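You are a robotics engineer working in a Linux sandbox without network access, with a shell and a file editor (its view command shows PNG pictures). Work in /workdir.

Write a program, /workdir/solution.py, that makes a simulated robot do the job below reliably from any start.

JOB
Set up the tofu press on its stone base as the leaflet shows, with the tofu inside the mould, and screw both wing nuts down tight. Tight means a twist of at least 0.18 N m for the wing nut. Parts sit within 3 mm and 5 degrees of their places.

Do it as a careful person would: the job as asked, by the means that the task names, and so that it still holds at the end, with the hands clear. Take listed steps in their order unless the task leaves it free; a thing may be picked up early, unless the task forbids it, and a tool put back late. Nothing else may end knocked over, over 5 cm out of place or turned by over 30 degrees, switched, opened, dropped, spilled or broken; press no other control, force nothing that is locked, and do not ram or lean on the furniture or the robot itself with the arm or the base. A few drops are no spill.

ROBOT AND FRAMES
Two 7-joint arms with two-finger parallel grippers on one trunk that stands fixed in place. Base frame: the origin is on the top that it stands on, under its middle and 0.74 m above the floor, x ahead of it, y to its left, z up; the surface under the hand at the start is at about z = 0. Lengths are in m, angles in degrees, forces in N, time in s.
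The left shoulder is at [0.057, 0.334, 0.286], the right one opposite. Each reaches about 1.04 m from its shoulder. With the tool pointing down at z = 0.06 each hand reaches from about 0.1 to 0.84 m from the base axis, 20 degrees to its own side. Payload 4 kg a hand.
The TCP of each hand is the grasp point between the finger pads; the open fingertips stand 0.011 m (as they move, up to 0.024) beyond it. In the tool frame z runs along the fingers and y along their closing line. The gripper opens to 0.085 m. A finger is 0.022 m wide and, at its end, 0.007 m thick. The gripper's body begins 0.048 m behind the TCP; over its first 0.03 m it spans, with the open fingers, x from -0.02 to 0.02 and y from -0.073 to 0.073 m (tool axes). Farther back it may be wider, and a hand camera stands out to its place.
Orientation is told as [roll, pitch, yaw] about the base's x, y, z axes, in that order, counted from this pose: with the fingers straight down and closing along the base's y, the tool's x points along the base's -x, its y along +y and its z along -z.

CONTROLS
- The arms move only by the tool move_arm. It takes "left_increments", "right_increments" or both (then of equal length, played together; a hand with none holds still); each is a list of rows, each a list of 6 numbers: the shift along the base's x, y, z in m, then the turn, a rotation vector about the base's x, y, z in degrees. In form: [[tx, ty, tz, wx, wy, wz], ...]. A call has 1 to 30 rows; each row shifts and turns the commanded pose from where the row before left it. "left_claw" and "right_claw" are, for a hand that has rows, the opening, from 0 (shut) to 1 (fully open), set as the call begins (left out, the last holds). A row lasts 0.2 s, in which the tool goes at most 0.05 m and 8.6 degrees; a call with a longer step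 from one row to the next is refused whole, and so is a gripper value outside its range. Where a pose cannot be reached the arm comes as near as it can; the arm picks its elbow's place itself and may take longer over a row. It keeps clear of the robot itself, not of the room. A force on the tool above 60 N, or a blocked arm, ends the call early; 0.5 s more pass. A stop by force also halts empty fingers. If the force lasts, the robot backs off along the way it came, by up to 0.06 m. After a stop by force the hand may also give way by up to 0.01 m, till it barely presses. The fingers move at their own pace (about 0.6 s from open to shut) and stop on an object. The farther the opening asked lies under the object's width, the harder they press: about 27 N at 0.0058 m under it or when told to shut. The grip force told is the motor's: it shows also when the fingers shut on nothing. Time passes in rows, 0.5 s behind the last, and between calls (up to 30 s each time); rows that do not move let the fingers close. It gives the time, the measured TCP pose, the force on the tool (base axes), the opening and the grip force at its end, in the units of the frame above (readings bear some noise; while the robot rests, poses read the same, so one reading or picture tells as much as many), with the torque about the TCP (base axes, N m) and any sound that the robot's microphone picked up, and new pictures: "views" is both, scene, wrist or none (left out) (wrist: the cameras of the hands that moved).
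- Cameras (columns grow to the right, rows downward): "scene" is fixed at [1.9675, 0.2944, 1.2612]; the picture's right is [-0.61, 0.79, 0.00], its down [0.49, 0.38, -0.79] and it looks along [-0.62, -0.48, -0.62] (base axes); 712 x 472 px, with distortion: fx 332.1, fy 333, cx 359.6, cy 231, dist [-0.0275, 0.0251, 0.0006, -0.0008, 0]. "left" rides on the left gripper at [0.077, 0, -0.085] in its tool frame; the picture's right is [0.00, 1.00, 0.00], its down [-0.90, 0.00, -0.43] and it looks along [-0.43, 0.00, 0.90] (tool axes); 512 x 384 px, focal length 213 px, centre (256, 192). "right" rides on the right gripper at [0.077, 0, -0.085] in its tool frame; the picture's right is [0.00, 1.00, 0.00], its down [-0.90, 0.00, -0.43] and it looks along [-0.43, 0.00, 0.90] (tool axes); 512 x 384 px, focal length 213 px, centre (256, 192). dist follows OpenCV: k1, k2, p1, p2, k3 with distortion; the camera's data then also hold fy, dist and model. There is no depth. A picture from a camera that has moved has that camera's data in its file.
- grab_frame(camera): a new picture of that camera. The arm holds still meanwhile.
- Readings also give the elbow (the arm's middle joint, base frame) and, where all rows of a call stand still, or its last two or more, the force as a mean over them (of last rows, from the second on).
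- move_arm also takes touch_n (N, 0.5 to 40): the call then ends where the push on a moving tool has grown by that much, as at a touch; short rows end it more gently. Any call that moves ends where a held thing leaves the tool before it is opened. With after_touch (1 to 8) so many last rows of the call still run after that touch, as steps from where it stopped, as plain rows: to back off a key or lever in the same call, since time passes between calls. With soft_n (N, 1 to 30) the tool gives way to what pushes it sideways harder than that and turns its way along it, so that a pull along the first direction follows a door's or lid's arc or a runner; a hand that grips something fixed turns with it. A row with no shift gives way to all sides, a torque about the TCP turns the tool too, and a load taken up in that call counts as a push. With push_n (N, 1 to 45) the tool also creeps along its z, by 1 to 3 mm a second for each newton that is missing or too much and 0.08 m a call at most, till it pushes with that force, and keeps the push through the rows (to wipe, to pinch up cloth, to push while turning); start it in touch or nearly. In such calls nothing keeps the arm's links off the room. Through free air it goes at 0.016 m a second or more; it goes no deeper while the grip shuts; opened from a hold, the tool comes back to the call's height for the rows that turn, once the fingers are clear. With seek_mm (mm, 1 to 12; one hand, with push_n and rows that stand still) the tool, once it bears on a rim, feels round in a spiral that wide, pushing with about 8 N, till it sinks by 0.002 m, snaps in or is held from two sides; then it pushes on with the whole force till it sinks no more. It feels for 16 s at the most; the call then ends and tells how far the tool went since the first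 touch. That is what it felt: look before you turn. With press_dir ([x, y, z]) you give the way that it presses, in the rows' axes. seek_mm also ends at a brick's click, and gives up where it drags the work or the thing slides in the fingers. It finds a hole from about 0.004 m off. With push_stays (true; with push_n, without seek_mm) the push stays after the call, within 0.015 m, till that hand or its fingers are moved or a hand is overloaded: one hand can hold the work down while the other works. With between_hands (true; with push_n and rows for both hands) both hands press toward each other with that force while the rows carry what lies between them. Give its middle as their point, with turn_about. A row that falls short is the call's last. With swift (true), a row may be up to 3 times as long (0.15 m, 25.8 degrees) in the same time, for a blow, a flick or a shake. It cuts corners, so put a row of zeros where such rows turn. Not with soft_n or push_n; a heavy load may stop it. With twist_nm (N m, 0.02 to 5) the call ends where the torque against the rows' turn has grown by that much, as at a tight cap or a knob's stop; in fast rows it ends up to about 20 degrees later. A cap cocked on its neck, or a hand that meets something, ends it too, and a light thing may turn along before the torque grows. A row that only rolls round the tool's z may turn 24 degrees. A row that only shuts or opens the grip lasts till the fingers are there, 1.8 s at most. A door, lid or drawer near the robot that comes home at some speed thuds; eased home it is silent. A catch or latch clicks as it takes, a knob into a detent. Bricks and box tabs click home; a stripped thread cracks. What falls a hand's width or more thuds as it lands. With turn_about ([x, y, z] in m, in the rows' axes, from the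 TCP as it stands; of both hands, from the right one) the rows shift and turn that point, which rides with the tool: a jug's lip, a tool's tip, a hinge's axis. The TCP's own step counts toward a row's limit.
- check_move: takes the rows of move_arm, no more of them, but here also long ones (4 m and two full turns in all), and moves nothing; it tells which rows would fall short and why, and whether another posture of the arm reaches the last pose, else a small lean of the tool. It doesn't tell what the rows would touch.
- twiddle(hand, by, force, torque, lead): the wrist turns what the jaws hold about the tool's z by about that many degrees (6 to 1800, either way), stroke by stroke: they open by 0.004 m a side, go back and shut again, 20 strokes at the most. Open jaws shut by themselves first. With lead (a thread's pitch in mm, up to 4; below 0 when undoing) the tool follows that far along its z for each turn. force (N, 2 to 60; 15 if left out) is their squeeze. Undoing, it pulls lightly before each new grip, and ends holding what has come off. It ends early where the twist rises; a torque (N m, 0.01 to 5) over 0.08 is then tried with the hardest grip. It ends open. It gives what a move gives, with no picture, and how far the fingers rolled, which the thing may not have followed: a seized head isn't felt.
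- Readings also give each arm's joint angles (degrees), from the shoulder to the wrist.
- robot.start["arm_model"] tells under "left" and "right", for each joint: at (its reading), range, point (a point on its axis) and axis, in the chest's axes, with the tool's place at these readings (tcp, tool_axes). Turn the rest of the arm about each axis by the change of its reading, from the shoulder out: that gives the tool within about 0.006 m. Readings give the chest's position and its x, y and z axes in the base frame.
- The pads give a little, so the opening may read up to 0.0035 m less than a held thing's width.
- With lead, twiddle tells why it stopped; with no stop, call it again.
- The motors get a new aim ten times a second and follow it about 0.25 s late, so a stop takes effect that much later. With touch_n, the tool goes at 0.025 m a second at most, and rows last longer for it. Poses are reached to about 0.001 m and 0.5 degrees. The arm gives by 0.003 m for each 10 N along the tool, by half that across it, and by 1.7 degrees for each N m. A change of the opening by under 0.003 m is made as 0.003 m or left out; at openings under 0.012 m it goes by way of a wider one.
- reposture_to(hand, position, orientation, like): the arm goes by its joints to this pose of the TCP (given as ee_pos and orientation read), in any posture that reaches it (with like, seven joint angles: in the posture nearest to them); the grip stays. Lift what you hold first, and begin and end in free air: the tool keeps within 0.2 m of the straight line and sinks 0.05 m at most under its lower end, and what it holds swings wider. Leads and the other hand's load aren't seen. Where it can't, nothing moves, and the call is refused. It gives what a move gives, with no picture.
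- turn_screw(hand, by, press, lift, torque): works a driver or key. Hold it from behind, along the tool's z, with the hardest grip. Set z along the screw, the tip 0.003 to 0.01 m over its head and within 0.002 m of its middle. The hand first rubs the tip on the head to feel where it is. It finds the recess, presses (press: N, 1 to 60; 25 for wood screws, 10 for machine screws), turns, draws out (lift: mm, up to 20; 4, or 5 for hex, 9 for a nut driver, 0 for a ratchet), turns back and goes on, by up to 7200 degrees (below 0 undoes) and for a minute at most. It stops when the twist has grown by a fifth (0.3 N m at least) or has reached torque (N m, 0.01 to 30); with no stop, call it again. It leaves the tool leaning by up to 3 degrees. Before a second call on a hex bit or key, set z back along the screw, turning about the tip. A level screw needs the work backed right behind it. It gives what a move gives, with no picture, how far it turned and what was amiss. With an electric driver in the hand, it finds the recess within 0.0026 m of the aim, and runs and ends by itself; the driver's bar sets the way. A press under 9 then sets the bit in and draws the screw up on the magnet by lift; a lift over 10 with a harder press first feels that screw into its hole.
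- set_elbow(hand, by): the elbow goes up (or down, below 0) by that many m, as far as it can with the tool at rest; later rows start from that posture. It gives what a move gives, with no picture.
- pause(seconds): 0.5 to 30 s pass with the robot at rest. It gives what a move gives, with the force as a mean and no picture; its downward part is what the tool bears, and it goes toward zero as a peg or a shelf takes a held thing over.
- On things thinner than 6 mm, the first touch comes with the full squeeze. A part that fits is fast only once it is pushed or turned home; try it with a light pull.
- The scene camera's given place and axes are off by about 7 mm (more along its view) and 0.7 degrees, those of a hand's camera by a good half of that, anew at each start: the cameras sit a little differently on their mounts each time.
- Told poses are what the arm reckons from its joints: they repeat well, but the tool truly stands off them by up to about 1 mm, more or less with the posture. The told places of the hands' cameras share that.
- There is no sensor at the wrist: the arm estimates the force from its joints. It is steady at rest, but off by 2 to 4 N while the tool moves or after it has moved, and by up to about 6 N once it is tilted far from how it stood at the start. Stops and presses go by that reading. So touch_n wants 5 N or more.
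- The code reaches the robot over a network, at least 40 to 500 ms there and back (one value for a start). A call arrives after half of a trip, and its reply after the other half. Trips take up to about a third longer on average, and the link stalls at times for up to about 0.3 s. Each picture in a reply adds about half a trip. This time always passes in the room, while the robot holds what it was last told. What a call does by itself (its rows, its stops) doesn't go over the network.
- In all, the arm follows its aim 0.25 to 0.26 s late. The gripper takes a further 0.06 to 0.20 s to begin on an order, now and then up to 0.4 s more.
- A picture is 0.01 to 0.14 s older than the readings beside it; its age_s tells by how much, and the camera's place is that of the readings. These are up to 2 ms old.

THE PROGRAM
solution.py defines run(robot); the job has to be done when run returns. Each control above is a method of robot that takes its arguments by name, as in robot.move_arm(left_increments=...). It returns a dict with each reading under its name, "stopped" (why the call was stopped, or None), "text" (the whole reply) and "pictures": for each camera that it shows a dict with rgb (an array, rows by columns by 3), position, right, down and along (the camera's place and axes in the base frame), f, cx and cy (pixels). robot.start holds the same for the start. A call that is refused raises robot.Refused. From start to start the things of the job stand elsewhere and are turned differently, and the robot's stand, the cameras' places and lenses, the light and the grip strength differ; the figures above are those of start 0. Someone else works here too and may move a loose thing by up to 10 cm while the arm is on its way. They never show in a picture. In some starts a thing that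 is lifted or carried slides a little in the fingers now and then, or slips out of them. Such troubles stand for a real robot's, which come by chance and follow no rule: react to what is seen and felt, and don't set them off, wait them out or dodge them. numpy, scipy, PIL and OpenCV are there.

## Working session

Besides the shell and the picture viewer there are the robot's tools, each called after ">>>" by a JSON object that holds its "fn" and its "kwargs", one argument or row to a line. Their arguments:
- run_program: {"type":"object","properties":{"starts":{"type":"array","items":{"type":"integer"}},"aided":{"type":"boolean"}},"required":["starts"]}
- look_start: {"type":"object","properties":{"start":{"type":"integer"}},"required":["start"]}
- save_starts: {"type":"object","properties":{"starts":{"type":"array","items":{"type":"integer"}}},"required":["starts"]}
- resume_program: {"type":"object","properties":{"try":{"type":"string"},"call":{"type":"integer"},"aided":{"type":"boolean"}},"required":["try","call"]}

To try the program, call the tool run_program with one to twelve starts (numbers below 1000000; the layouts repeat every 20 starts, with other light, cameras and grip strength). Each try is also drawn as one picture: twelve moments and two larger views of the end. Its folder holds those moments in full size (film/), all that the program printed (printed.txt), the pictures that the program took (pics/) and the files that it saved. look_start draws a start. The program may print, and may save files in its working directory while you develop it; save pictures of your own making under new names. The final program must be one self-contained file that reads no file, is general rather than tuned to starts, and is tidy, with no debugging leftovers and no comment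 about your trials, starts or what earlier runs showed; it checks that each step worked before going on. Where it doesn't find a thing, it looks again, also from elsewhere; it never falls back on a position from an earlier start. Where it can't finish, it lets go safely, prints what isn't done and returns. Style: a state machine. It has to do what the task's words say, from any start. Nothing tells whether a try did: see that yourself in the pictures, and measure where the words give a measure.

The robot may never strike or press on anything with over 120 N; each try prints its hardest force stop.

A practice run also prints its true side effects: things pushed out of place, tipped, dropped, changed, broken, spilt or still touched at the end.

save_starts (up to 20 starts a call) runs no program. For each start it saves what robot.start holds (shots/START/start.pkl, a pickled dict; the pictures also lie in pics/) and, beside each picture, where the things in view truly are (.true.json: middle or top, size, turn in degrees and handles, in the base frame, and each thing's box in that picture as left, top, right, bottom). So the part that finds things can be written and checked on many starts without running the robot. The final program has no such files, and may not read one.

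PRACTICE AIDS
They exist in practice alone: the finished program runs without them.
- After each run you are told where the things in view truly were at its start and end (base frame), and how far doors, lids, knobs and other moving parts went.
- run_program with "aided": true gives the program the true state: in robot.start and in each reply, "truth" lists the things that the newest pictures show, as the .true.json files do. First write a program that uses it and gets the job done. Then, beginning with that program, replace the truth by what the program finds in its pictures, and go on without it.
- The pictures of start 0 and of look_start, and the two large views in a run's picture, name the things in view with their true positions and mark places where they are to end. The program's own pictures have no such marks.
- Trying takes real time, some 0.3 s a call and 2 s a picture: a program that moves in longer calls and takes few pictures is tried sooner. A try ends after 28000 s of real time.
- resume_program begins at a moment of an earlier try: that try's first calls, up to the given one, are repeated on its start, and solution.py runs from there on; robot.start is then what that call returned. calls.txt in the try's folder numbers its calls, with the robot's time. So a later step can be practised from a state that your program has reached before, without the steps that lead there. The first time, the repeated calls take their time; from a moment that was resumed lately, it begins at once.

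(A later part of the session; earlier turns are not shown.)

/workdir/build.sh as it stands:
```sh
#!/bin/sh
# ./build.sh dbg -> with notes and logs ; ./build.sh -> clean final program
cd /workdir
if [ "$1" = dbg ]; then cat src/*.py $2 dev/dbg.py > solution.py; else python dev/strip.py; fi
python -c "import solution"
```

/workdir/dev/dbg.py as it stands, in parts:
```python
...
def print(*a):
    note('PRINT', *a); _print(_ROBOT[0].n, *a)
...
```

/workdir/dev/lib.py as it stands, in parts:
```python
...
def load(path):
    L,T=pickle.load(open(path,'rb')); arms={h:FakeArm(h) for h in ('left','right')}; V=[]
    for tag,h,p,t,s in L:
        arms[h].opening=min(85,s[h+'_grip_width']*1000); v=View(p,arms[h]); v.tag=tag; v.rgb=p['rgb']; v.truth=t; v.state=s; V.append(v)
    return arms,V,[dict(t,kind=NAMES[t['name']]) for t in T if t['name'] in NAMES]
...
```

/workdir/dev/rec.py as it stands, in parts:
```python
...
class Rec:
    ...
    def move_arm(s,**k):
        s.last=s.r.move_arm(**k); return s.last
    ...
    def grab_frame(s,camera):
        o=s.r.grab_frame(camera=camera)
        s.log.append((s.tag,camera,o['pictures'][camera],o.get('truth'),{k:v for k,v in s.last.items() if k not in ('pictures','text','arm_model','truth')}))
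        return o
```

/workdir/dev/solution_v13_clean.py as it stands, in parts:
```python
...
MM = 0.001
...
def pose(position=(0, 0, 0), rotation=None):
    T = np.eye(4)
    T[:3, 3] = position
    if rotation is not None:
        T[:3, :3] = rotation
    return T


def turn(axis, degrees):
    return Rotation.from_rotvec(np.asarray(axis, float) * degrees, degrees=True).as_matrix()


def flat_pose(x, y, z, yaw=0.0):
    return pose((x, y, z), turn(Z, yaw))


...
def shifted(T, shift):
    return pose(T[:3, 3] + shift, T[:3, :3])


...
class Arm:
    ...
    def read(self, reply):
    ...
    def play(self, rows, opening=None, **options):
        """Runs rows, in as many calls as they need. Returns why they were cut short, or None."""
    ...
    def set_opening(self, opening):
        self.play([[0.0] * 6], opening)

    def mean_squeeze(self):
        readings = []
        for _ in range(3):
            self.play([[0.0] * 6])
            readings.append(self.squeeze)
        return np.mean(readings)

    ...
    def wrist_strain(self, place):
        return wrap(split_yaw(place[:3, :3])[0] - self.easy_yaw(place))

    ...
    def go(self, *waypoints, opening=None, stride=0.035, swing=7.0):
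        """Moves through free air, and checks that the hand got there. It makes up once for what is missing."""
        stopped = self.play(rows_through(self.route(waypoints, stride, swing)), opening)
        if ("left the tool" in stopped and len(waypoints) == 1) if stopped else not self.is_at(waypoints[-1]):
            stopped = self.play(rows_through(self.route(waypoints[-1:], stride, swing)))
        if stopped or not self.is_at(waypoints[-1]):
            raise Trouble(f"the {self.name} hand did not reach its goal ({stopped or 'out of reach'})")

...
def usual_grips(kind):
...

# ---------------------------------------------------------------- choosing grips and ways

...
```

>>> {"fn": "resume_program", "kwargs": {
  "try": "070_start333",
  "call": 128,
  "aided": true
}}

```text
start 333: the program ran to its end; ended at 263 s after 24 calls; force stops 1, the hardest at 60 N; side effects: tofu curd broken; picture: runs/072_start333/film.png
truly, at the start (base frame, m): stone press base middle [0.532, 0.034, 0.076], turned -12.0 degrees; drain board middle [0.605, -0.225, 0.019], turned 90.0 degrees; block of tofu middle [0.493, -0.275, 0.023], turned 90.0 degrees; pressing board middle [0.412, -0.275, 0.024], turned 90.0 degrees; round pressure block middle [0.49, -0.155, 0.023], turned 90.0 degrees; press crossbar middle [0.535, 0.44, 0.02], turned -1.0 degrees; long mould board middle [0.54, 0.33, 0.035], turned 90.0 degrees; short mould board middle [0.64, 0.33, 0.035], turned 90.0 degrees; long mould board middle [0.49, 0.33, 0.035], turned 90.0 degrees; short mould board middle [0.59, 0.33, 0.035], turned 90.0 degrees; wing nut middle [0.307, -0.191, 0.009], turned -88.0 degrees; wing nut middle [0.427, 0.306, 0.014], turned -169.0 degrees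; tofu tray middle [0.525, -0.225, 0.007], turned 90.0 degrees; mould board tray middle [0.525, 0.365, 0.009], turned 90.0 degrees; tofu press leaflet middle [0.244, 0.069, 0.133], turned 90.0 degrees; patchwork cloth middle [0.321, 0.633, 0.024], its own corners [[0.318, 0.645, 0.006], [0.35, 0.749, 0.006], [0.291, 0.596, 0.031], [0.352, 0.58, 0.014]], 15% lying open
truly, at the end (base frame, m): stone press base middle [0.532, 0.034, 0.076], turned -12.0 degrees; drain board middle [0.533, 0.034, 0.036], turned -12.0 degrees; block of tofu middle [0.498, -0.303, 0.027], turned 87.0 degrees; pressing board middle [0.412, -0.275, 0.024], turned 90.0 degrees; round pressure block middle [0.49, -0.155, 0.023], turned 90.0 degrees; press crossbar middle [0.535, 0.44, 0.02], turned -1.0 degrees; long mould board middle [0.54, 0.33, 0.035], turned 90.0 degrees; short mould board middle [0.64, 0.33, 0.035], turned 90.0 degrees; long mould board middle [0.49, 0.33, 0.035], turned 90.0 degrees; short mould board middle [0.59, 0.33, 0.035], turned 90.0 degrees; wing nut middle [0.307, -0.191, 0.009], turned -88.0 degrees; wing nut middle [0.427, 0.306, 0.014], turned -169.0 degrees; tofu tray middle [0.525, -0.225, 0.007], turned 90.0 degrees; patchwork cloth middle [0.321, 0.633, 0.024], its own corners [[0.318, 0.645, 0.006], [0.35, 0.749, 0.006], [0.291, 0.596, 0.031], [0.352, 0.58, 0.014]], 15% lying open; mould board tray middle [0.525, 0.365, 0.009], turned 90.0 degrees; flat bamboo basket middle [0.345, 0.645, 0.018], turned 90.0 degrees
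[([94.0, 52.0, 36.0], [493.0, -275.0, 23.0])]
ask 45.6 t 240.7 open 46.4 sq 0.6 F [-1.5, -0.6, 1.1] STOP [([94.0, 52.0, 36.0], [493.0, -275.0, 23.0])]
ask 46.4 t 242.2 open 46.0 sq 1.2 F [-1.6, -0.5, 1.2]  [([94.0, 52.0, 36.0], [493.0, -275.0, 23.0])]
ask None t 243.7 open 46.0 sq 1.1 F [-1.7, -0.7, 1.1]  
ask None t 244.8 open 46.0 sq 1.0 F [-1.9, -0.7, 1.2]  
ask None t 245.8 open 46.0 sq 0.6 F [-1.8, -0.7, 1.3]  
ask None t 246.8 open 46.0 sq 1.0 F [-1.8, -0.7, 1.1]  
ask None t 247.9 open 46.0 sq 1.2 F [-1.7, -0.8, 1.1]  
ask None t 249.5 open 46.0 sq 1.0 F [-1.2, -0.3, -1.4]  [([94.0, 52.0, 36.0], [493.0, -275.0, 42.0])]
ask None t 251.6 open 46.0 sq 0.8 F [-1.8, 0.8, -0.7]  [([94.0, 52.0, 36.0], [493.0, -274.0, 112.0])]
ask None t 254.7 open 46.0 sq 0.0 F [-2.8, 1.1, 0.4]  [([94.0, 52.0, 36.0], [497.0, -304.0, 27.0])]
ask None t 257.0 open 46.0 sq 0.1 F [-1.9, 0.8, 0.4] STOP [([94.0, 52.0, 36.0], [498.0, -304.0, 25.0])]
ask 60 t 258.7 open 59.6 sq 0.0 F [-1.5, 0.5, 0.7]  [([94.0, 52.0, 36.0], [498.0, -303.0, 27.0])]
ask None t 260.3 open 59.6 sq 0.1 F [-1.6, 0.5, 0.6]  [([94.0, 52.0, 36.0], [498.0, -303.0, 27.0])]
ask None t 262.4 open 59.6 sq 0.1 F [-0.6, -0.8, 1.2]  [([94.0, 52.0, 36.0], [498.0, -303.0, 27.0])]
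```

```bash
cd /workdir && cat > dev/tofu_head.py <<'E'
import numpy as np
def tools(robot):
    def width():
        o = robot.grab_frame(camera="right")
        g = o["pictures"]["right"]["rgb"][175:195, :, 2].astype(float).mean(0)
        hi = np.median(g[240:280]); lo = np.median(np.r_[g[312:325]])
        c = np.clip((g[200:320] - lo) / (hi - lo) * 2 - 0.5, 0, 1)
        return round(float(c.sum()), 1)
    def op(w=None, rows=None, pic=False):
        k = {} if w is None else {"right_claw": w / 85}
        r = robot.move_arm(right_increments=rows or [[0.0] * 6], **k)
        print("ask", w and round(w, 1), "open", round(r["right_grip_width"] * 1000, 1), "sq", r["right_grasp_force"], "STOP" if r["stopped"] else "", width() if pic else "")
        return r["right_grip_width"] * 1000, r["right_grasp_force"]
    def mean(n=5):
        s = [robot.move_arm(right_increments=[[0.0] * 6])["right_grasp_force"] for _ in range(n)]
        print("  mean", round(np.mean(s), 2), "px", width())
    return width, op, mean
def experiment():
    n = int(open("/workdir/dev/count.txt").read())
    open("/workdir/dev/count.txt", "w").write(str(n + 1))
    print("experiment", n)
    return n
E
cat dev/tofu_head.py - > solution.py <<'E'
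def run(robot):
    width, op, mean = tools(robot)
    n = experiment()
    w0 = width(); print("px", w0)
    steps = [[45.6], [54, 50.9, 47.8, 44.7], [48.5], [52.2, 46.0]][n]
    for w in steps:
        op(w); mean()
    op(61); op(); op()
    print("after mm", round(52 * width() / w0, 1))
E
echo 0 > dev/count.txt; chmod 666 dev/count.txt
```

```text
(no output)
```

>>> {"fn": "resume_program", "kwargs": {
  "try": "070_start333",
  "call": 128,
  "aided": true
}}

```text
start 333: the program ran to its end; ended at 250 s after 12 calls; force stops 0; side effects: tofu curd broken; picture: runs/073_start333/film.png
truly, at the start (base frame, m): stone press base middle [0.532, 0.034, 0.076], turned -12.0 degrees; drain board middle [0.605, -0.225, 0.019], turned 90.0 degrees; block of tofu middle [0.493, -0.275, 0.023], turned 90.0 degrees; pressing board middle [0.412, -0.275, 0.024], turned 90.0 degrees; round pressure block middle [0.49, -0.155, 0.023], turned 90.0 degrees; press crossbar middle [0.535, 0.44, 0.02], turned -1.0 degrees; long mould board middle [0.54, 0.33, 0.035], turned 90.0 degrees; short mould board middle [0.64, 0.33, 0.035], turned 90.0 degrees; long mould board middle [0.49, 0.33, 0.035], turned 90.0 degrees; short mould board middle [0.59, 0.33, 0.035], turned 90.0 degrees; wing nut middle [0.307, -0.191, 0.009], turned -88.0 degrees; wing nut middle [0.427, 0.306, 0.014], turned -169.0 degrees; tofu tray middle [0.525, -0.225, 0.007], turned 90.0 degrees; mould board tray middle [0.525, 0.365, 0.009], turned 90.0 degrees; tofu press leaflet middle [0.244, 0.069, 0.133], turned 90.0 degrees; patchwork cloth middle [0.321, 0.633, 0.024], its own corners [[0.318, 0.645, 0.006], [0.35, 0.749, 0.006], [0.291, 0.596, 0.031], [0.352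, 0.58, 0.014]], 15% lying open
truly, at the end (base frame, m): stone press base middle [0.532, 0.034, 0.076], turned -12.0 degrees; drain board middle [0.533, 0.034, 0.036], turned -12.0 degrees; block of tofu middle [0.493, -0.275, 0.023], turned 90.0 degrees; pressing board middle [0.412, -0.275, 0.024], turned 90.0 degrees; round pressure block middle [0.49, -0.155, 0.023], turned 90.0 degrees; press crossbar middle [0.535, 0.44, 0.02], turned -1.0 degrees; long mould board middle [0.54, 0.33, 0.035], turned 90.0 degrees; short mould board middle [0.64, 0.33, 0.035], turned 90.0 degrees; long mould board middle [0.49, 0.33, 0.035], turned 90.0 degrees; short mould board middle [0.59, 0.33, 0.035], turned 90.0 degrees; wing nut middle [0.307, -0.191, 0.009], turned -88.0 degrees; wing nut middle [0.427, 0.306, 0.014], turned -169.0 degrees; tofu tray middle [0.525, -0.225, 0.007], turned 90.0 degrees; patchwork cloth middle [0.321, 0.633, 0.024], its own corners [[0.318, 0.645, 0.006], [0.35, 0.749, 0.006], [0.291, 0.596, 0.031], [0.352, 0.58, 0.014]], 15% lying open; mould board tray middle [0.525, 0.365, 0.009], turned 90.0 degrees; flat bamboo basket middle [0.345, 0.645, 0.018], turned 90.0 degrees
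experiment 0
px 108.7
ask 45.6 open 46.4 sq 0.7 STOP 
  mean 0.88 px 96.6
ask 61 open 61.2 sq 0.1  
ask None open 61.2 sq 0.0  
ask None open 61.2 sq 0.0  
after mm 48.8
```

>>> {"fn": "resume_program", "kwargs": {
  "try": "070_start333",
  "call": 128,
  "aided": true
}}

```text
start 333: the program ran to its end; ended at 271 s after 33 calls; force stops 0; side effects: none; picture: runs/074_start333/film.png
truly, at the start (base frame, m): stone press base middle [0.532, 0.034, 0.076], turned -12.0 degrees; drain board middle [0.605, -0.225, 0.019], turned 90.0 degrees; block of tofu middle [0.493, -0.275, 0.023], turned 90.0 degrees; pressing board middle [0.412, -0.275, 0.024], turned 90.0 degrees; round pressure block middle [0.49, -0.155, 0.023], turned 90.0 degrees; press crossbar middle [0.535, 0.44, 0.02], turned -1.0 degrees; long mould board middle [0.54, 0.33, 0.035], turned 90.0 degrees; short mould board middle [0.64, 0.33, 0.035], turned 90.0 degrees; long mould board middle [0.49, 0.33, 0.035], turned 90.0 degrees; short mould board middle [0.59, 0.33, 0.035], turned 90.0 degrees; wing nut middle [0.307, -0.191, 0.009], turned -88.0 degrees; wing nut middle [0.427, 0.306, 0.014], turned -169.0 degrees; tofu tray middle [0.525, -0.225, 0.007], turned 90.0 degrees; mould board tray middle [0.525, 0.365, 0.009], turned 90.0 degrees; tofu press leaflet middle [0.244, 0.069, 0.133], turned 90.0 degrees; patchwork cloth middle [0.321, 0.633, 0.024], its own corners [[0.318, 0.645, 0.006], [0.35, 0.749, 0.006], [0.291, 0.596, 0.031], [0.352, 0.58, 0.014]], 15% lying open
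truly, at the end (base frame, m): stone press base middle [0.532, 0.034, 0.076], turned -12.0 degrees; drain board middle [0.533, 0.034, 0.036], turned -12.0 degrees; block of tofu middle [0.494, -0.274, 0.023], turned 90.0 degrees; pressing board middle [0.412, -0.275, 0.024], turned 90.0 degrees; round pressure block middle [0.49, -0.155, 0.023], turned 90.0 degrees; press crossbar middle [0.535, 0.44, 0.02], turned -1.0 degrees; long mould board middle [0.54, 0.33, 0.035], turned 90.0 degrees; short mould board middle [0.64, 0.33, 0.035], turned 90.0 degrees; long mould board middle [0.49, 0.33, 0.035], turned 90.0 degrees; short mould board middle [0.59, 0.33, 0.035], turned 90.0 degrees; wing nut middle [0.307, -0.191, 0.009], turned -88.0 degrees; wing nut middle [0.427, 0.306, 0.014], turned -169.0 degrees; tofu tray middle [0.525, -0.225, 0.007], turned 90.0 degrees; patchwork cloth middle [0.321, 0.633, 0.024], its own corners [[0.318, 0.645, 0.006], [0.35, 0.749, 0.006], [0.291, 0.596, 0.031], [0.352, 0.58, 0.014]], 15% lying open; mould board tray middle [0.525, 0.365, 0.009], turned 90.0 degrees; flat bamboo basket middle [0.345, 0.645, 0.018], turned 90.0 degrees
experiment 1
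px 108.7
ask 54 open 54.0 sq 0.1  
  mean 0.06 px 108.4
ask 50.9 open 51.2 sq 0.5  
  mean 0.58 px 106.9
ask 47.8 open 46.0 sq 3.1  
  mean 3.04 px 95.7
ask 44.7 open 46.0 sq 0.8 STOP 
  mean 3.8 px 93.7
ask 61 open 61.2 sq 0.0  
ask None open 61.2 sq 0.0  
ask None open 61.2 sq 0.1  
after mm 51.4
```

>>> {"fn": "resume_program", "kwargs": {
  "try": "070_start333",
  "call": 128,
  "aided": true
}}

```text
start 333: the program ran to its end; ended at 250 s after 12 calls; force stops 0; side effects: none; picture: runs/075_start333/film.png
truly, at the start (base frame, m): stone press base middle [0.532, 0.034, 0.076], turned -12.0 degrees; drain board middle [0.605, -0.225, 0.019], turned 90.0 degrees; block of tofu middle [0.493, -0.275, 0.023], turned 90.0 degrees; pressing board middle [0.412, -0.275, 0.024], turned 90.0 degrees; round pressure block middle [0.49, -0.155, 0.023], turned 90.0 degrees; press crossbar middle [0.535, 0.44, 0.02], turned -1.0 degrees; long mould board middle [0.54, 0.33, 0.035], turned 90.0 degrees; short mould board middle [0.64, 0.33, 0.035], turned 90.0 degrees; long mould board middle [0.49, 0.33, 0.035], turned 90.0 degrees; short mould board middle [0.59, 0.33, 0.035], turned 90.0 degrees; wing nut middle [0.307, -0.191, 0.009], turned -88.0 degrees; wing nut middle [0.427, 0.306, 0.014], turned -169.0 degrees; tofu tray middle [0.525, -0.225, 0.007], turned 90.0 degrees; mould board tray middle [0.525, 0.365, 0.009], turned 90.0 degrees; tofu press leaflet middle [0.244, 0.069, 0.133], turned 90.0 degrees; patchwork cloth middle [0.321, 0.633, 0.024], its own corners [[0.318, 0.645, 0.006], [0.35, 0.749, 0.006], [0.291, 0.596, 0.031], [0.352, 0.58, 0.014]], 15% lying open
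truly, at the end (base frame, m): stone press base middle [0.532, 0.034, 0.076], turned -12.0 degrees; drain board middle [0.533, 0.034, 0.036], turned -12.0 degrees; block of tofu middle [0.493, -0.275, 0.023], turned 90.0 degrees; pressing board middle [0.412, -0.275, 0.024], turned 90.0 degrees; round pressure block middle [0.49, -0.155, 0.023], turned 90.0 degrees; press crossbar middle [0.535, 0.44, 0.02], turned -1.0 degrees; long mould board middle [0.54, 0.33, 0.035], turned 90.0 degrees; short mould board middle [0.64, 0.33, 0.035], turned 90.0 degrees; long mould board middle [0.49, 0.33, 0.035], turned 90.0 degrees; short mould board middle [0.59, 0.33, 0.035], turned 90.0 degrees; wing nut middle [0.307, -0.191, 0.009], turned -88.0 degrees; wing nut middle [0.427, 0.306, 0.014], turned -169.0 degrees; tofu tray middle [0.525, -0.225, 0.007], turned 90.0 degrees; patchwork cloth middle [0.321, 0.633, 0.024], its own corners [[0.318, 0.645, 0.006], [0.35, 0.749, 0.006], [0.291, 0.596, 0.031], [0.352, 0.58, 0.014]], 15% lying open; mould board tray middle [0.525, 0.365, 0.009], turned 90.0 degrees; flat bamboo basket middle [0.345, 0.645, 0.018], turned 90.0 degrees
experiment 2
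px 108.7
ask 48.5 open 48.4 sq 1.9  
  mean 1.26 px 100.8
ask 61 open 61.6 sq 0.0  
ask None open 61.6 sq 0.1  
ask None open 61.6 sq 0.2  
after mm 51.6
```

>>> {"fn": "resume_program", "kwargs": {
  "try": "070_start333",
  "call": 128,
  "aided": true
}}

```text
start 333: the program ran to its end; ended at 257 s after 19 calls; force stops 0; side effects: none; picture: runs/076_start333/film.png
truly, at the start (base frame, m): stone press base middle [0.532, 0.034, 0.076], turned -12.0 degrees; drain board middle [0.605, -0.225, 0.019], turned 90.0 degrees; block of tofu middle [0.493, -0.275, 0.023], turned 90.0 degrees; pressing board middle [0.412, -0.275, 0.024], turned 90.0 degrees; round pressure block middle [0.49, -0.155, 0.023], turned 90.0 degrees; press crossbar middle [0.535, 0.44, 0.02], turned -1.0 degrees; long mould board middle [0.54, 0.33, 0.035], turned 90.0 degrees; short mould board middle [0.64, 0.33, 0.035], turned 90.0 degrees; long mould board middle [0.49, 0.33, 0.035], turned 90.0 degrees; short mould board middle [0.59, 0.33, 0.035], turned 90.0 degrees; wing nut middle [0.307, -0.191, 0.009], turned -88.0 degrees; wing nut middle [0.427, 0.306, 0.014], turned -169.0 degrees; tofu tray middle [0.525, -0.225, 0.007], turned 90.0 degrees; mould board tray middle [0.525, 0.365, 0.009], turned 90.0 degrees; tofu press leaflet middle [0.244, 0.069, 0.133], turned 90.0 degrees; patchwork cloth middle [0.321, 0.633, 0.024], its own corners [[0.318, 0.645, 0.006], [0.35, 0.749, 0.006], [0.291, 0.596, 0.031], [0.352, 0.58, 0.014]], 15% lying open
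truly, at the end (base frame, m): stone press base middle [0.532, 0.034, 0.076], turned -12.0 degrees; drain board middle [0.533, 0.034, 0.036], turned -12.0 degrees; block of tofu middle [0.493, -0.275, 0.023], turned 90.0 degrees; pressing board middle [0.412, -0.275, 0.024], turned 90.0 degrees; round pressure block middle [0.49, -0.155, 0.023], turned 90.0 degrees; press crossbar middle [0.535, 0.44, 0.02], turned -1.0 degrees; long mould board middle [0.54, 0.33, 0.035], turned 90.0 degrees; short mould board middle [0.64, 0.33, 0.035], turned 90.0 degrees; long mould board middle [0.49, 0.33, 0.035], turned 90.0 degrees; short mould board middle [0.59, 0.33, 0.035], turned 90.0 degrees; wing nut middle [0.307, -0.191, 0.009], turned -88.0 degrees; wing nut middle [0.427, 0.306, 0.014], turned -169.0 degrees; tofu tray middle [0.525, -0.225, 0.007], turned 90.0 degrees; patchwork cloth middle [0.321, 0.633, 0.024], its own corners [[0.318, 0.645, 0.006], [0.35, 0.749, 0.006], [0.291, 0.596, 0.031], [0.352, 0.58, 0.014]], 15% lying open; mould board tray middle [0.525, 0.365, 0.009], turned 90.0 degrees; flat bamboo basket middle [0.345, 0.645, 0.018], turned 90.0 degrees
experiment 3
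px 108.7
ask 52.2 open 52.0 sq 0.1  
  mean 0.06 px 108.3
ask 46.0 open 44.8 sq 3.8  
  mean 3.94 px 91.6
ask 61 open 61.6 sq 0.1  
ask None open 61.6 sq 0.0  
ask None open 61.6 sq 0.0  
after mm 51.9
```

```bash
cd /workdir && cat > dev/tofu_test.py <<'E'

def run(robot):
    rng = np.random.default_rng(int(robot.start["right_ee_pos"][0] * 1e5))
    t = [t for t in robot.start["truth"] if t["name"] == "block of tofu"][0]
    arm = Arm(robot, "right")
    yaw = t["turn"] if "turn" in t else t["yaw"]
    P = flat_pose(t["centre"][0], t["centre"][1], t["centre"][2] - 0.018, yaw)
    g = min(usual_grips("tofu"), key=lambda g: g.cost * 100 + abs(arm.wrist_strain(P @ g.hand)))
    H = P @ g.hand
    arm.go(shifted(arm.pose, 0.0 * Z), shifted(H, 0.25 * Z), shifted(H, 0.06 * Z), opening=g.opening)
    o = robot.grab_frame(camera="right")
    t2 = [t for t in o["truth"] if t["name"] == "block of tofu"][0]
    if np.linalg.norm(np.array(t2["centre"]) - t["centre"]) > 0.002:
        print("moved"); return
    arm.go(H, stride=0.01)
    def width():
        o = robot.grab_frame(camera="right")
        b = o["pictures"]["right"]["rgb"][175:195, :, 2].astype(float).mean(0)
        hi = np.median(b[240:280]); lo = b[185:335].min()
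        c = np.clip((b - lo) / (hi - lo) * 4 - 2, 0, 1)
        l = r = 258
        while c[l] > 0 and l > 190: l -= 1
        while c[r] > 0 and r < 330: r += 1
        return c[l:r].sum()
    w0 = width(); out = []
    for name in PLAN:
        arm.go(H @ pose(rng.uniform(-1, 1) * MM * Y, turn(Z, rng.uniform(-1, 1))), stride=0.004)
        stops = ""
        for w in STEPS[name]:
            stops += "!" if arm.play([[0.0] * 6], w) else ""
        arm.set_opening(arm.opening)
        s = arm.mean_squeeze(); w = arm.opening
        arm.set_opening(g.opening)
        out.append(f"{name}{stops} {w:.1f}/{s:.1f}/{52 * width() / w0:.1f}")
    print(" | ".join(out))
E
cat > dev/tofu_plan.py <<'E'

STEPS = {"A": [45.6], "B": [52.5, 46.8], "C": [53.5, 50.3, 47.1], "D": [51, 47.5]}
PLAN = "BCDBCDBCDAA"
E
mk() { (python - <<'E'
s=open('dev/solution_v13_clean.py').read()
print(s[:s.index('# ---------------------------------------------------------------- choosing grips and ways')])
E
cat dev/tofu_plan.py dev/tofu_test.py) > solution.py; }; mk; python -c "import solution"; python - <<'E'
import pickle,glob
f=sorted(glob.glob('/workdir/shots/*/pics/000_scene*.true.json'))[0]
import json
print([t for t in (lambda d: d if isinstance(d,list) else d.get('things',d))(json.load(open(f))) if 'block of tofu' in str(t)])
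p=pickle.load(open(sorted(glob.glob('/workdir/runs/068*/log.pkl'))[0],'rb'))[0]
print([t for v in p.values() for t in (v[2] or []) if t['name']=='block of tofu'][0])
E
```

```text
[{'name': 'block of tofu', 'centre': [0.444, -0.264, 0.023], 'size': [0.094, 0.052, 0.036], 'yaw': 88.0, 'tilt': 0, 'foot_top_z': [0.005, 0.041], 'box': [436, 224, 454, 238]}]
{'name': 'block of tofu', 'centre': [0.509, -0.336, 0.023], 'size': [0.094, 0.052, 0.036], 'yaw': 94.0, 'tilt': 0, 'foot_top_z': [0.005, 0.041]}
```

>>> {"fn": "run_program", "kwargs": {
  "starts": [333,201,202,203,205,206,207,208],
  "aided": true
}}

```text
start 333: the program ran to its end; ended at 119 s after 104 calls; force stops 0; side effects: none; picture: runs/077_start333/film.png
truly, at the start (base frame, m): stone press base middle [0.532, 0.034, 0.076], turned -12.0 degrees; drain board middle [0.605, -0.225, 0.019], turned 90.0 degrees; block of tofu middle [0.493, -0.275, 0.023], turned 90.0 degrees; pressing board middle [0.412, -0.275, 0.024], turned 90.0 degrees; round pressure block middle [0.49, -0.155, 0.023], turned 90.0 degrees; press crossbar middle [0.535, 0.44, 0.02], turned -1.0 degrees; long mould board middle [0.54, 0.33, 0.035], turned 90.0 degrees; short mould board middle [0.64, 0.33, 0.035], turned 90.0 degrees; long mould board middle [0.49, 0.33, 0.035], turned 90.0 degrees; short mould board middle [0.59, 0.33, 0.035], turned 90.0 degrees; wing nut middle [0.307, -0.191, 0.009], turned -88.0 degrees; wing nut middle [0.427, 0.306, 0.014], turned -169.0 degrees; tofu tray middle [0.525, -0.225, 0.007], turned 90.0 degrees; mould board tray middle [0.525, 0.365, 0.009], turned 90.0 degrees; tofu press leaflet middle [0.244, 0.069, 0.133], turned 90.0 degrees; patchwork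 cloth middle [0.321, 0.633, 0.024], its own corners [[0.318, 0.645, 0.006], [0.35, 0.749, 0.006], [0.291, 0.596, 0.031], [0.352, 0.58, 0.014]], 15% lying open
truly, at the end (base frame, m): stone press base middle [0.532, 0.034, 0.076], turned -12.0 degrees; drain board middle [0.605, -0.225, 0.019], turned 90.0 degrees; block of tofu middle [0.494, -0.274, 0.023], turned 89.0 degrees; pressing board middle [0.412, -0.275, 0.024], turned 90.0 degrees; round pressure block middle [0.49, -0.155, 0.023], turned 90.0 degrees; press crossbar middle [0.535, 0.44, 0.02], turned -1.0 degrees; long mould board middle [0.54, 0.33, 0.035], turned 90.0 degrees; short mould board middle [0.64, 0.33, 0.035], turned 90.0 degrees; long mould board middle [0.49, 0.33, 0.035], turned 90.0 degrees; short mould board middle [0.59, 0.33, 0.035], turned 90.0 degrees; wing nut middle [0.307, -0.191, 0.009], turned -88.0 degrees; wing nut middle [0.427, 0.306, 0.014], turned -169.0 degrees; tofu tray middle [0.525, -0.225, 0.007], turned 90.0 degrees; mould board tray middle [0.525, 0.365, 0.009], turned 90.0 degrees; tofu press leaflet middle [0.244, 0.069, 0.133], turned 90.0 degrees; patchwork cloth middle [0.321, 0.633, 0.024], its own corners [[0.318, 0.645, 0.006], [0.35, 0.749, 0.006], [0.291, 0.596, 0.031], [0.352, 0.58, 0.014]], 15% lying open
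B 46.4/2.4/51.8 | C 46.4/3.1/52.3 | D 46.0/3.1/52.0 | B 45.2/3.4/52.0 | C 46.0/3.0/51.6 | D! 48.0/1.0/50.7 | B 46.4/2.7/50.1 | C 48.0/2.0/50.6 | D 46.8/2.5/50.8 | A 43.2/3.7/50.8 | A 44.0/3.7/50.1

start 201: the program ran to its end; ended at 129 s after 105 calls; force stops 0; side effects: none; picture: runs/077_start201/film.png
truly, at the start (base frame, m): stone press base middle [0.501, 0.011, 0.076], turned 166.0 degrees; drain board middle [0.622, -0.268, 0.019], turned 93.0 degrees; block of tofu middle [0.512, -0.323, 0.023], turned 93.0 degrees; pressing board middle [0.432, -0.327, 0.024], turned 93.0 degrees; round pressure block middle [0.317, -0.356, 0.018], turned 29.0 degrees; press crossbar middle [0.525, 0.4, 0.02], turned -180.0 degrees; long mould board middle [0.54, 0.28, 0.035], turned 90.0 degrees; short mould board middle [0.64, 0.28, 0.035], turned 90.0 degrees; long mould board middle [0.49, 0.28, 0.035], turned 90.0 degrees; short mould board middle [0.59, 0.28, 0.035], turned 90.0 degrees; wing nut middle [0.413, -0.171, 0.014], turned 108.0 degrees; wing nut middle [0.442, 0.32, 0.014], turned 24.0 degrees; mould board tray middle [0.525, 0.315, 0.009], turned 90.0 degrees; tofu tray middle [0.542, -0.272, 0.007], turned 93.0 degrees; tofu press leaflet middle [0.233, 0.017, 0.133], turned 91.0 degrees; patchwork cloth middle [0.321, 0.583, 0.024], its own corners [[0.318, 0.595, 0.006], [0.35, 0.699, 0.006], [0.291, 0.546, 0.031], [0.352, 0.53, 0.014]], 15% lying open
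truly, at the end (base frame, m): stone press base middle [0.501, 0.011, 0.076], turned 166.0 degrees; drain board middle [0.622, -0.268, 0.019], turned 93.0 degrees; block of tofu middle [0.511, -0.325, 0.023], turned 93.0 degrees; pressing board middle [0.431, -0.327, 0.024], turned 93.0 degrees; round pressure block middle [0.317, -0.356, 0.018], turned 29.0 degrees; press crossbar middle [0.525, 0.4, 0.02], turned -180.0 degrees; long mould board middle [0.54, 0.28, 0.035], turned 90.0 degrees; short mould board middle [0.64, 0.28, 0.035], turned 90.0 degrees; long mould board middle [0.49, 0.28, 0.035], turned 90.0 degrees; short mould board middle [0.59, 0.28, 0.035], turned 90.0 degrees; wing nut middle [0.413, -0.171, 0.014], turned 108.0 degrees; wing nut middle [0.442, 0.32, 0.014], turned 24.0 degrees; tofu tray middle [0.542, -0.272, 0.007], turned 93.0 degrees; mould board tray middle [0.525, 0.315, 0.009], turned 90.0 degrees; tofu press leaflet middle [0.233, 0.017, 0.133], turned 91.0 degrees; patchwork cloth middle [0.321, 0.583, 0.024], its own corners [[0.318, 0.595, 0.006], [0.35, 0.699, 0.006], [0.291, 0.546, 0.031], [0.352, 0.53, 0.014]], 15% lying open
B 45.5/3.6/51.7 | C 46.8/2.6/51.2 | D 46.8/2.4/51.5 | B 47.2/2.1/51.4 | C 46.4/2.8/51.9 | D 46.1/3.2/51.6 | B 46.1/2.3/50.9 | C 46.4/2.5/51.6 | D 45.5/2.9/51.8 | A 45.2/3.2/51.2 | A 46.4/2.9/51.9

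start 202: the program ran to its end; ended at 122 s after 104 calls; force stops 0; side effects: none; picture: runs/077_start202/film.png
truly, at the start (base frame, m): stone press base middle [0.501, 0.053, 0.076], turned 171.0 degrees; drain board middle [0.579, -0.257, 0.019], turned 91.0 degrees; block of tofu middle [0.468, -0.31, 0.023], turned 91.0 degrees; pressing board middle [0.287, -0.287, 0.019], turned 132.0 degrees; round pressure block middle [0.479, -0.182, 0.023], turned 123.0 degrees; press crossbar middle [0.475, 0.45, 0.02], turned -180.0 degrees; long mould board middle [0.49, 0.33, 0.035], turned 90.0 degrees; short mould board middle [0.59, 0.33, 0.035], turned 90.0 degrees; long mould board middle [0.44, 0.33, 0.035], turned 90.0 degrees; short mould board middle [0.54, 0.33, 0.035], turned 90.0 degrees; wing nut middle [0.354, -0.16, 0.014], turned 177.0 degrees; wing nut middle [0.403, 0.335, 0.014], turned 67.0 degrees; tofu press leaflet middle [0.186, 0.041, 0.133], turned 91.0 degrees; mould board tray middle [0.475, 0.365, 0.009], turned 90.0 degrees; tofu tray middle [0.499, -0.259, 0.007], turned 91.0 degrees
truly, at the end (base frame, m): stone press base middle [0.501, 0.053, 0.076], turned 171.0 degrees; drain board middle [0.579, -0.257, 0.019], turned 91.0 degrees; block of tofu middle [0.468, -0.309, 0.023], turned 91.0 degrees; pressing board middle [0.287, -0.287, 0.019], turned 132.0 degrees; round pressure block middle [0.479, -0.182, 0.023], turned 123.0 degrees; press crossbar middle [0.475, 0.45, 0.02], turned -180.0 degrees; long mould board middle [0.49, 0.33, 0.035], turned 90.0 degrees; short mould board middle [0.59, 0.33, 0.035], turned 90.0 degrees; long mould board middle [0.44, 0.33, 0.035], turned 90.0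 degrees; short mould board middle [0.54, 0.33, 0.035], turned 90.0 degrees; wing nut middle [0.353, -0.16, 0.014], turned 177.0 degrees; wing nut middle [0.403, 0.335, 0.014], turned 67.0 degrees; tofu tray middle [0.499, -0.259, 0.007], turned 91.0 degrees; mould board tray middle [0.475, 0.365, 0.009], turned 90.0 degrees; tofu press leaflet middle [0.186, 0.041, 0.133], turned 91.0 degrees
B 45.6/2.9/52.0 | C 46.4/2.1/52.1 | D 45.6/3.5/52.5 | B! 47.7/1.2/50.2 | C 46.7/1.5/50.0 | D! 47.7/0.5/50.3 | B 46.7/1.4/50.4 | C 47.1/1.2/50.1 | D 47.7/1.0/50.0 | A 46.0/1.6/49.7 | A 44.1/2.4/50.2

start 203: the program ran to its end; ended at 87 s after 104 calls; force stops 0; side effects: none; picture: runs/077_start203/film.png
truly, at the start (base frame, m): stone press base middle [0.524, 0.03, 0.076], turned 96.0 degrees; drain board middle [0.606, -0.285, 0.019], turned 87.0 degrees; block of tofu middle [0.492, -0.329, 0.023], turned 87.0 degrees; pressing board middle [0.411, -0.324, 0.024], turned 87.0 degrees; round pressure block middle [0.502, -0.188, 0.023], turned -48.0 degrees; press crossbar middle [0.525, 0.4, 0.02], turned -180.0 degrees; long mould board middle [0.54, 0.28, 0.035], turned 90.0 degrees; short mould board middle [0.64, 0.28, 0.035], turned 90.0 degrees; long mould board middle [0.49, 0.28, 0.035], turned 90.0 degrees; short mould board middle [0.59, 0.28, 0.035], turned 90.0 degrees; wing nut middle [0.427, -0.223, 0.014], turned -101.0 degrees; wing nut middle [0.416, 0.238, 0.014], turned 10.0 degrees; tofu tray middle [0.526, -0.281, 0.007], turned 87.0 degrees; tofu press leaflet middle [0.24, 0.02, 0.133], turned 90.0 degrees; mould board tray middle [0.525, 0.315, 0.009], turned 90.0 degrees
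truly, at the end (base frame, m): stone press base middle [0.524, 0.03, 0.076], turned 96.0 degrees; drain board middle [0.606, -0.285, 0.019], turned 87.0 degrees; block of tofu middle [0.491, -0.328, 0.023], turned 86.0 degrees; pressing board middle [0.411, -0.324, 0.024], turned 87.0 degrees; round pressure block middle [0.502, -0.188, 0.023], turned -48.0 degrees; press crossbar middle [0.525, 0.4, 0.02], turned -180.0 degrees; long mould board middle [0.54, 0.28, 0.035], turned 90.0 degrees; short mould board middle [0.64, 0.28, 0.035], turned 90.0 degrees; long mould board middle [0.49, 0.28, 0.035], turned 90.0 degrees; short mould board middle [0.59, 0.28, 0.035], turned 90.0 degrees; wing nut middle [0.426, -0.225, 0.014], turned -101.0 degrees; wing nut middle [0.416, 0.238, 0.014], turned 10.0 degrees; tofu tray middle [0.526, -0.281, 0.007], turned 87.0 degrees; tofu press leaflet middle [0.24, 0.02, 0.133], turned 90.0 degrees; mould board tray middle [0.525, 0.315, 0.009], turned 90.0 degrees
B 46.5/2.8/51.6 | C 47.1/2.0/50.6 | D 48.0/1.8/51.2 | B 47.7/2.2/51.7 | C 47.1/1.9/50.9 | D 48.0/1.7/51.6 | B 47.7/2.6/51.4 | C 47.1/1.9/51.3 | D 47.1/2.2/51.5 | A 45.6/1.2/48.6 | A 46.5/1.5/49.2

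start 205: the program ran to its end; ended at 117 s after 105 calls; force stops 0; side effects: none; picture: runs/077_start205/film.png
truly, at the start (base frame, m): stone press base middle [0.512, 0.013, 0.076], turned -166.0 degrees; drain board middle [0.603, -0.258, 0.019], turned 102.0 degrees; block of tofu middle [0.504, -0.33, 0.023], turned 102.0 degrees; pressing board middle [0.296, -0.265, 0.019], turned -168.0 degrees; round pressure block middle [0.476, -0.214, 0.023], turned 102.0 degrees; press crossbar middle [0.525, 0.4, 0.02], turned -180.0 degrees; long mould board middle [0.54, 0.28, 0.035], turned 90.0 degrees; short mould board middle [0.64, 0.28, 0.035], turned 90.0 degrees; long mould board middle [0.49, 0.28, 0.035], turned 90.0 degrees; short mould board middle [0.59, 0.28, 0.035], turned 90.0 degrees; wing nut middle [0.407, -0.197, 0.014], turned 117.0 degrees; wing nut middle [0.298, 0.286, 0.009], turned 40.0 degrees; tofu press leaflet middle [0.24, 0.02, 0.133], turned 90.0 degrees; mould board tray middle [0.525, 0.315, 0.009], turned 90.0 degrees; tofu tray middle [0.525, -0.275, 0.007], turned 102.0 degrees
truly, at the end (base frame, m): stone press base middle [0.512, 0.013, 0.076], turned -166.0 degrees; drain board middle [0.603, -0.258, 0.019], turned 102.0 degrees; block of tofu middle [0.504, -0.331, 0.023], turned 102.0 degrees; pressing board middle [0.296, -0.265, 0.019], turned -168.0 degrees; round pressure block middle [0.476, -0.214, 0.023], turned 102.0 degrees; press crossbar middle [0.525, 0.4, 0.02], turned -180.0 degrees; long mould board middle [0.54, 0.28, 0.035], turned 90.0 degrees; short mould board middle [0.64, 0.28, 0.035], turned 90.0 degrees; long mould board middle [0.49, 0.28, 0.035], turned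 90.0 degrees; short mould board middle [0.59, 0.28, 0.035], turned 90.0 degrees; wing nut middle [0.407, -0.197, 0.014], turned 117.0 degrees; wing nut middle [0.298, 0.286, 0.009], turned 40.0 degrees; tofu tray middle [0.525, -0.275, 0.007], turned 102.0 degrees; tofu press leaflet middle [0.24, 0.02, 0.133], turned 90.0 degrees; mould board tray middle [0.525, 0.315, 0.009], turned 90.0 degrees
B 47.3/1.8/51.2 | C 47.3/2.2/51.5 | D! 48.3/1.0/51.3 | B 46.2/1.7/51.2 | C 46.2/1.8/50.9 | D 48.3/1.5/51.3 | B 46.9/2.0/50.7 | C 46.9/2.3/51.2 | D 46.9/2.3/50.6 | A 46.9/2.1/51.2 | A 46.2/2.2/50.9

start 206: the program ran to its end; ended at 101 s after 105 calls; force stops 0; side effects: none; picture: runs/077_start206/film.png
truly, at the start (base frame, m): stone press base middle [0.468, -0.025, 0.076], turned -92.0 degrees; drain board middle [0.569, -0.316, 0.019], turned 95.0 degrees; block of tofu middle [0.462, -0.375, 0.023], turned 95.0 degrees; pressing board middle [0.381, -0.382, 0.024], turned 95.0 degrees; round pressure block middle [0.467, -0.262, 0.023], turned 90.0 degrees; press crossbar middle [0.547, 0.369, 0.02], turned -175.0 degrees; long mould board middle [0.49, 0.23, 0.035], turned 90.0 degrees; short mould board middle [0.59, 0.23, 0.035], turned 90.0 degrees; long mould board middle [0.44, 0.23, 0.035], turned 90.0 degrees; short mould board middle [0.54, 0.23, 0.035], turned 90.0 degrees; wing nut middle [0.346, -0.295, 0.014], turned 165.0 degrees; wing nut middle [0.383, 0.167, 0.014], turned -30.0 degrees; tofu press leaflet middle [0.199, -0.037, 0.133], turned 89.0 degrees; tofu tray middle [0.49, -0.323, 0.007], turned 95.0 degrees; mould board tray middle [0.475, 0.265, 0.009], turned 90.0 degrees
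truly, at the end (base frame, m): stone press base middle [0.468, -0.025, 0.076], turned -92.0 degrees; drain board middle [0.569, -0.316, 0.019], turned 95.0 degrees; block of tofu middle [0.461, -0.376, 0.023], turned 95.0 degrees; pressing board middle [0.381, -0.382, 0.024], turned 95.0 degrees; round pressure block middle [0.467, -0.262, 0.023], turned 90.0 degrees; press crossbar middle [0.547, 0.369, 0.02], turned -175.0 degrees; long mould board middle [0.49, 0.23, 0.035], turned 90.0 degrees; short mould board middle [0.59, 0.23, 0.035], turned 90.0 degrees; long mould board middle [0.44, 0.23, 0.035], turned 90.0 degrees; short mould board middle [0.54, 0.23, 0.035], turned 90.0 degrees; wing nut middle [0.345, -0.295, 0.014], turned 165.0 degrees; wing nut middle [0.383, 0.167, 0.014], turned -30.0 degrees; tofu tray middle [0.49, -0.323, 0.007], turned 95.0 degrees; mould board tray middle [0.475, 0.265, 0.009], turned 90.0 degrees; tofu press leaflet middle [0.199, -0.037, 0.133], turned 89.0 degrees
B 46.8/2.3/50.9 | C 46.8/2.1/51.4 | D! 48.0/0.7/49.6 | B! 48.5/0.3/49.4 | C 46.3/1.3/49.1 | D 48.0/0.8/49.2 | B 47.3/0.6/49.5 | C 47.5/0.9/48.7 | D 48.0/0.6/49.1 | A 44.4/2.2/48.8 | A 46.1/1.8/48.8

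start 207: the program ran to its end; ended at 117 s after 105 calls; force stops 0; side effects: none; picture: runs/077_start207/film.png
truly, at the start (base frame, m): stone press base middle [0.515, 0.017, 0.076], turned -36.0 degrees; drain board middle [0.618, -0.279, 0.019], turned 94.0 degrees; block of tofu middle [0.509, -0.336, 0.023], turned 94.0 degrees; pressing board middle [0.429, -0.341, 0.024], turned 94.0 degrees; round pressure block middle [0.515, -0.206, 0.023], turned 121.0 degrees; press crossbar middle [0.525, 0.4, 0.02], turned -180.0 degrees; long mould board middle [0.54, 0.28, 0.035], turned 90.0 degrees; short mould board middle [0.64, 0.28, 0.035], turned 90.0 degrees; long mould board middle [0.49, 0.28, 0.035], turned 90.0 degrees; short mould board middle [0.59, 0.28, 0.035], turned 90.0 degrees; wing nut middle [0.39, -0.188, 0.014], turned 100.0 degrees; wing nut middle [0.436, 0.211, 0.014], turned -141.0 degrees; tofu press leaflet middle [0.248, -0.018, 0.133], turned 91.0 degrees; tofu tray middle [0.538, -0.284, 0.007], turned 94.0 degrees; mould board tray middle [0.525, 0.315, 0.009], turned 90.0 degrees
truly, at the end (base frame, m): stone press base middle [0.515, 0.017, 0.076], turned -36.0 degrees; drain board middle [0.618, -0.279, 0.019], turned 94.0 degrees; block of tofu middle [0.509, -0.336, 0.023], turned 94.0 degrees; pressing board middle [0.429, -0.341, 0.024], turned 94.0 degrees; round pressure block middle [0.515, -0.206, 0.023], turned 121.0 degrees; press crossbar middle [0.525, 0.4, 0.02], turned -180.0 degrees; long mould board middle [0.54, 0.28, 0.035], turned 90.0 degrees; short mould board middle [0.64, 0.28, 0.035], turned 90.0 degrees; long mould board middle [0.49, 0.28, 0.035], turned 90.0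 degrees; short mould board middle [0.59, 0.28, 0.035], turned 90.0 degrees; wing nut middle [0.39, -0.188, 0.014], turned 100.0 degrees; wing nut middle [0.436, 0.211, 0.014], turned -141.0 degrees; tofu tray middle [0.538, -0.284, 0.007], turned 94.0 degrees; tofu press leaflet middle [0.248, -0.018, 0.133], turned 91.0 degrees; mould board tray middle [0.525, 0.315, 0.009], turned 90.0 degrees
B 46.5/2.4/52.0 | C! 48.0/0.7/50.0 | D 46.5/1.0/49.9 | B 45.6/1.5/49.7 | C 46.5/1.3/49.6 | D 47.7/0.6/50.1 | B 47.1/1.2/49.2 | C 47.1/0.7/49.9 | D 47.7/1.0/49.8 | A 45.9/1.5/49.5 | A 45.3/1.6/49.7

start 208: the program ran to its end; ended at 118 s after 105 calls; force stops 0; side effects: none; picture: runs/077_start208/film.png
truly, at the start (base frame, m): stone press base middle [0.523, -0.082, 0.076], turned -176.0 degrees; drain board middle [0.617, -0.351, 0.019], turned 88.0 degrees; block of tofu middle [0.503, -0.397, 0.023], turned 88.0 degrees; pressing board middle [0.422, -0.393, 0.024], turned 88.0 degrees; round pressure block middle [0.513, -0.252, 0.023], turned -131.0 degrees; press crossbar middle [0.525, 0.3, 0.02], turned -180.0 degrees; long mould board middle [0.54, 0.18, 0.035], turned 90.0 degrees; short mould board middle [0.64, 0.18, 0.035], turned 90.0 degrees; long mould board middle [0.49, 0.18, 0.035], turned 90.0 degrees; short mould board middle [0.59, 0.18, 0.035], turned 90.0 degrees; wing nut middle [0.335, -0.337, 0.009], turned -59.0 degrees; wing nut middle [0.396, 0.146, 0.014], turned 176.0 degrees; tofu tray middle [0.537, -0.348, 0.007], turned 88.0 degrees; tofu press leaflet middle [0.242, -0.072, 0.133], turned 89.0 degrees; mould board tray middle [0.525, 0.215, 0.009], turned 90.0 degrees
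truly, at the end (base frame, m): stone press base middle [0.523, -0.082, 0.076], turned -176.0 degrees; drain board middle [0.617, -0.351, 0.019], turned 88.0 degrees; block of tofu middle [0.503, -0.397, 0.023], turned 89.0 degrees; pressing board middle [0.422, -0.394, 0.024], turned 88.0 degrees; round pressure block middle [0.513, -0.252, 0.023], turned -131.0 degrees; press crossbar middle [0.525, 0.3, 0.02], turned -180.0 degrees; long mould board middle [0.54, 0.18, 0.035], turned 90.0 degrees; short mould board middle [0.64, 0.18, 0.035], turned 90.0 degrees; long mould board middle [0.49, 0.18, 0.035], turned 90.0 degrees; short mould board middle [0.59, 0.18, 0.035], turned 90.0 degrees; wing nut middle [0.335, -0.337, 0.009], turned -59.0 degrees; wing nut middle [0.396, 0.146, 0.014], turned 176.0 degrees; tofu tray middle [0.537, -0.348, 0.007], turned 88.0 degrees; mould board tray middle [0.525, 0.215, 0.009], turned 90.0 degrees; tofu press leaflet middle [0.242, -0.072, 0.133], turned 89.0 degrees
B! 48.6/0.5/50.8 | C 47.5/1.1/50.6 | D 47.9/1.1/50.5 | B 47.1/1.7/49.9 | C 46.4/1.4/50.1 | D 47.5/1.2/50.5 | B 47.1/1.4/50.4 | C 46.0/2.2/49.9 | D 47.1/1.2/50.4 | A 44.1/3.0/50.1 | A 44.5/2.9/50.4
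```

```bash
cd /workdir && python - <<'E'
s=open('dev/tofu_test.py').read()
i=s.index("    w0 = width(); out = []")
s=s[:i]+'''    w0 = width(); out = []
    n = int(open("/workdir/dev/count.txt").read()); open("/workdir/dev/count.txt", "w").write(str(n + 1))
    name = PLAN[n % len(PLAN)]; W = 52; ends = []; nstop = 0; hist = [52]
    for k in range(TRIALS):
        arm.go(H @ pose(rng.uniform(-1, 1) * MM * Y, turn(Z, rng.uniform(-1, 1))), stride=0.004)
        stops = ""
        for j, w in enumerate(STEPS[name]):
            stops += f"!{j}" if arm.play([[0.0] * 6], W + w) else ""
        arm.set_opening(arm.opening)
        ends.append((W - arm.opening, arm.squeeze)); nstop += bool(stops)
        arm.set_opening(g.opening)
        now = 52 * width() / w0
        if now < W - 0.9 or stops:
            out.append(f"{k}{stops}:{now:.1f}")
            if now < W - 0.9: hist = []
        hist.append(now); W = min(52, np.median(hist[-5:]))
    print(name, "end", round(W, 1), "depth/F", np.mean(ends, 0).round(1), np.std(ends, 0).round(1), " ".join(out))
'''
open('dev/tofu_test2.py','w').write(s)
E
cat > dev/tofu_plan.py <<'E'

STEPS = {"A": [-6.4], "B": [0.5, -5.2], "C": [1.5, -1.7, -4.9], "F": [-3.2, -6.3], "G": [3, -6]}
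PLAN = "ABCFG"
TRIALS = 32
E
cat > dev/mk_tofu.sh <<'E'
cd /workdir
(python - <<'P'
s=open('dev/solution_v13_clean.py').read()
print(s[:s.index('# ---------------------------------------------------------------- choosing grips and ways')])
P
cat dev/tofu_plan.py $1) > solution.py; python -c "import solution"; echo 0 > dev/count.txt
E
sh dev/mk_tofu.sh dev/tofu_test2.py
```

```text
(no output)
```

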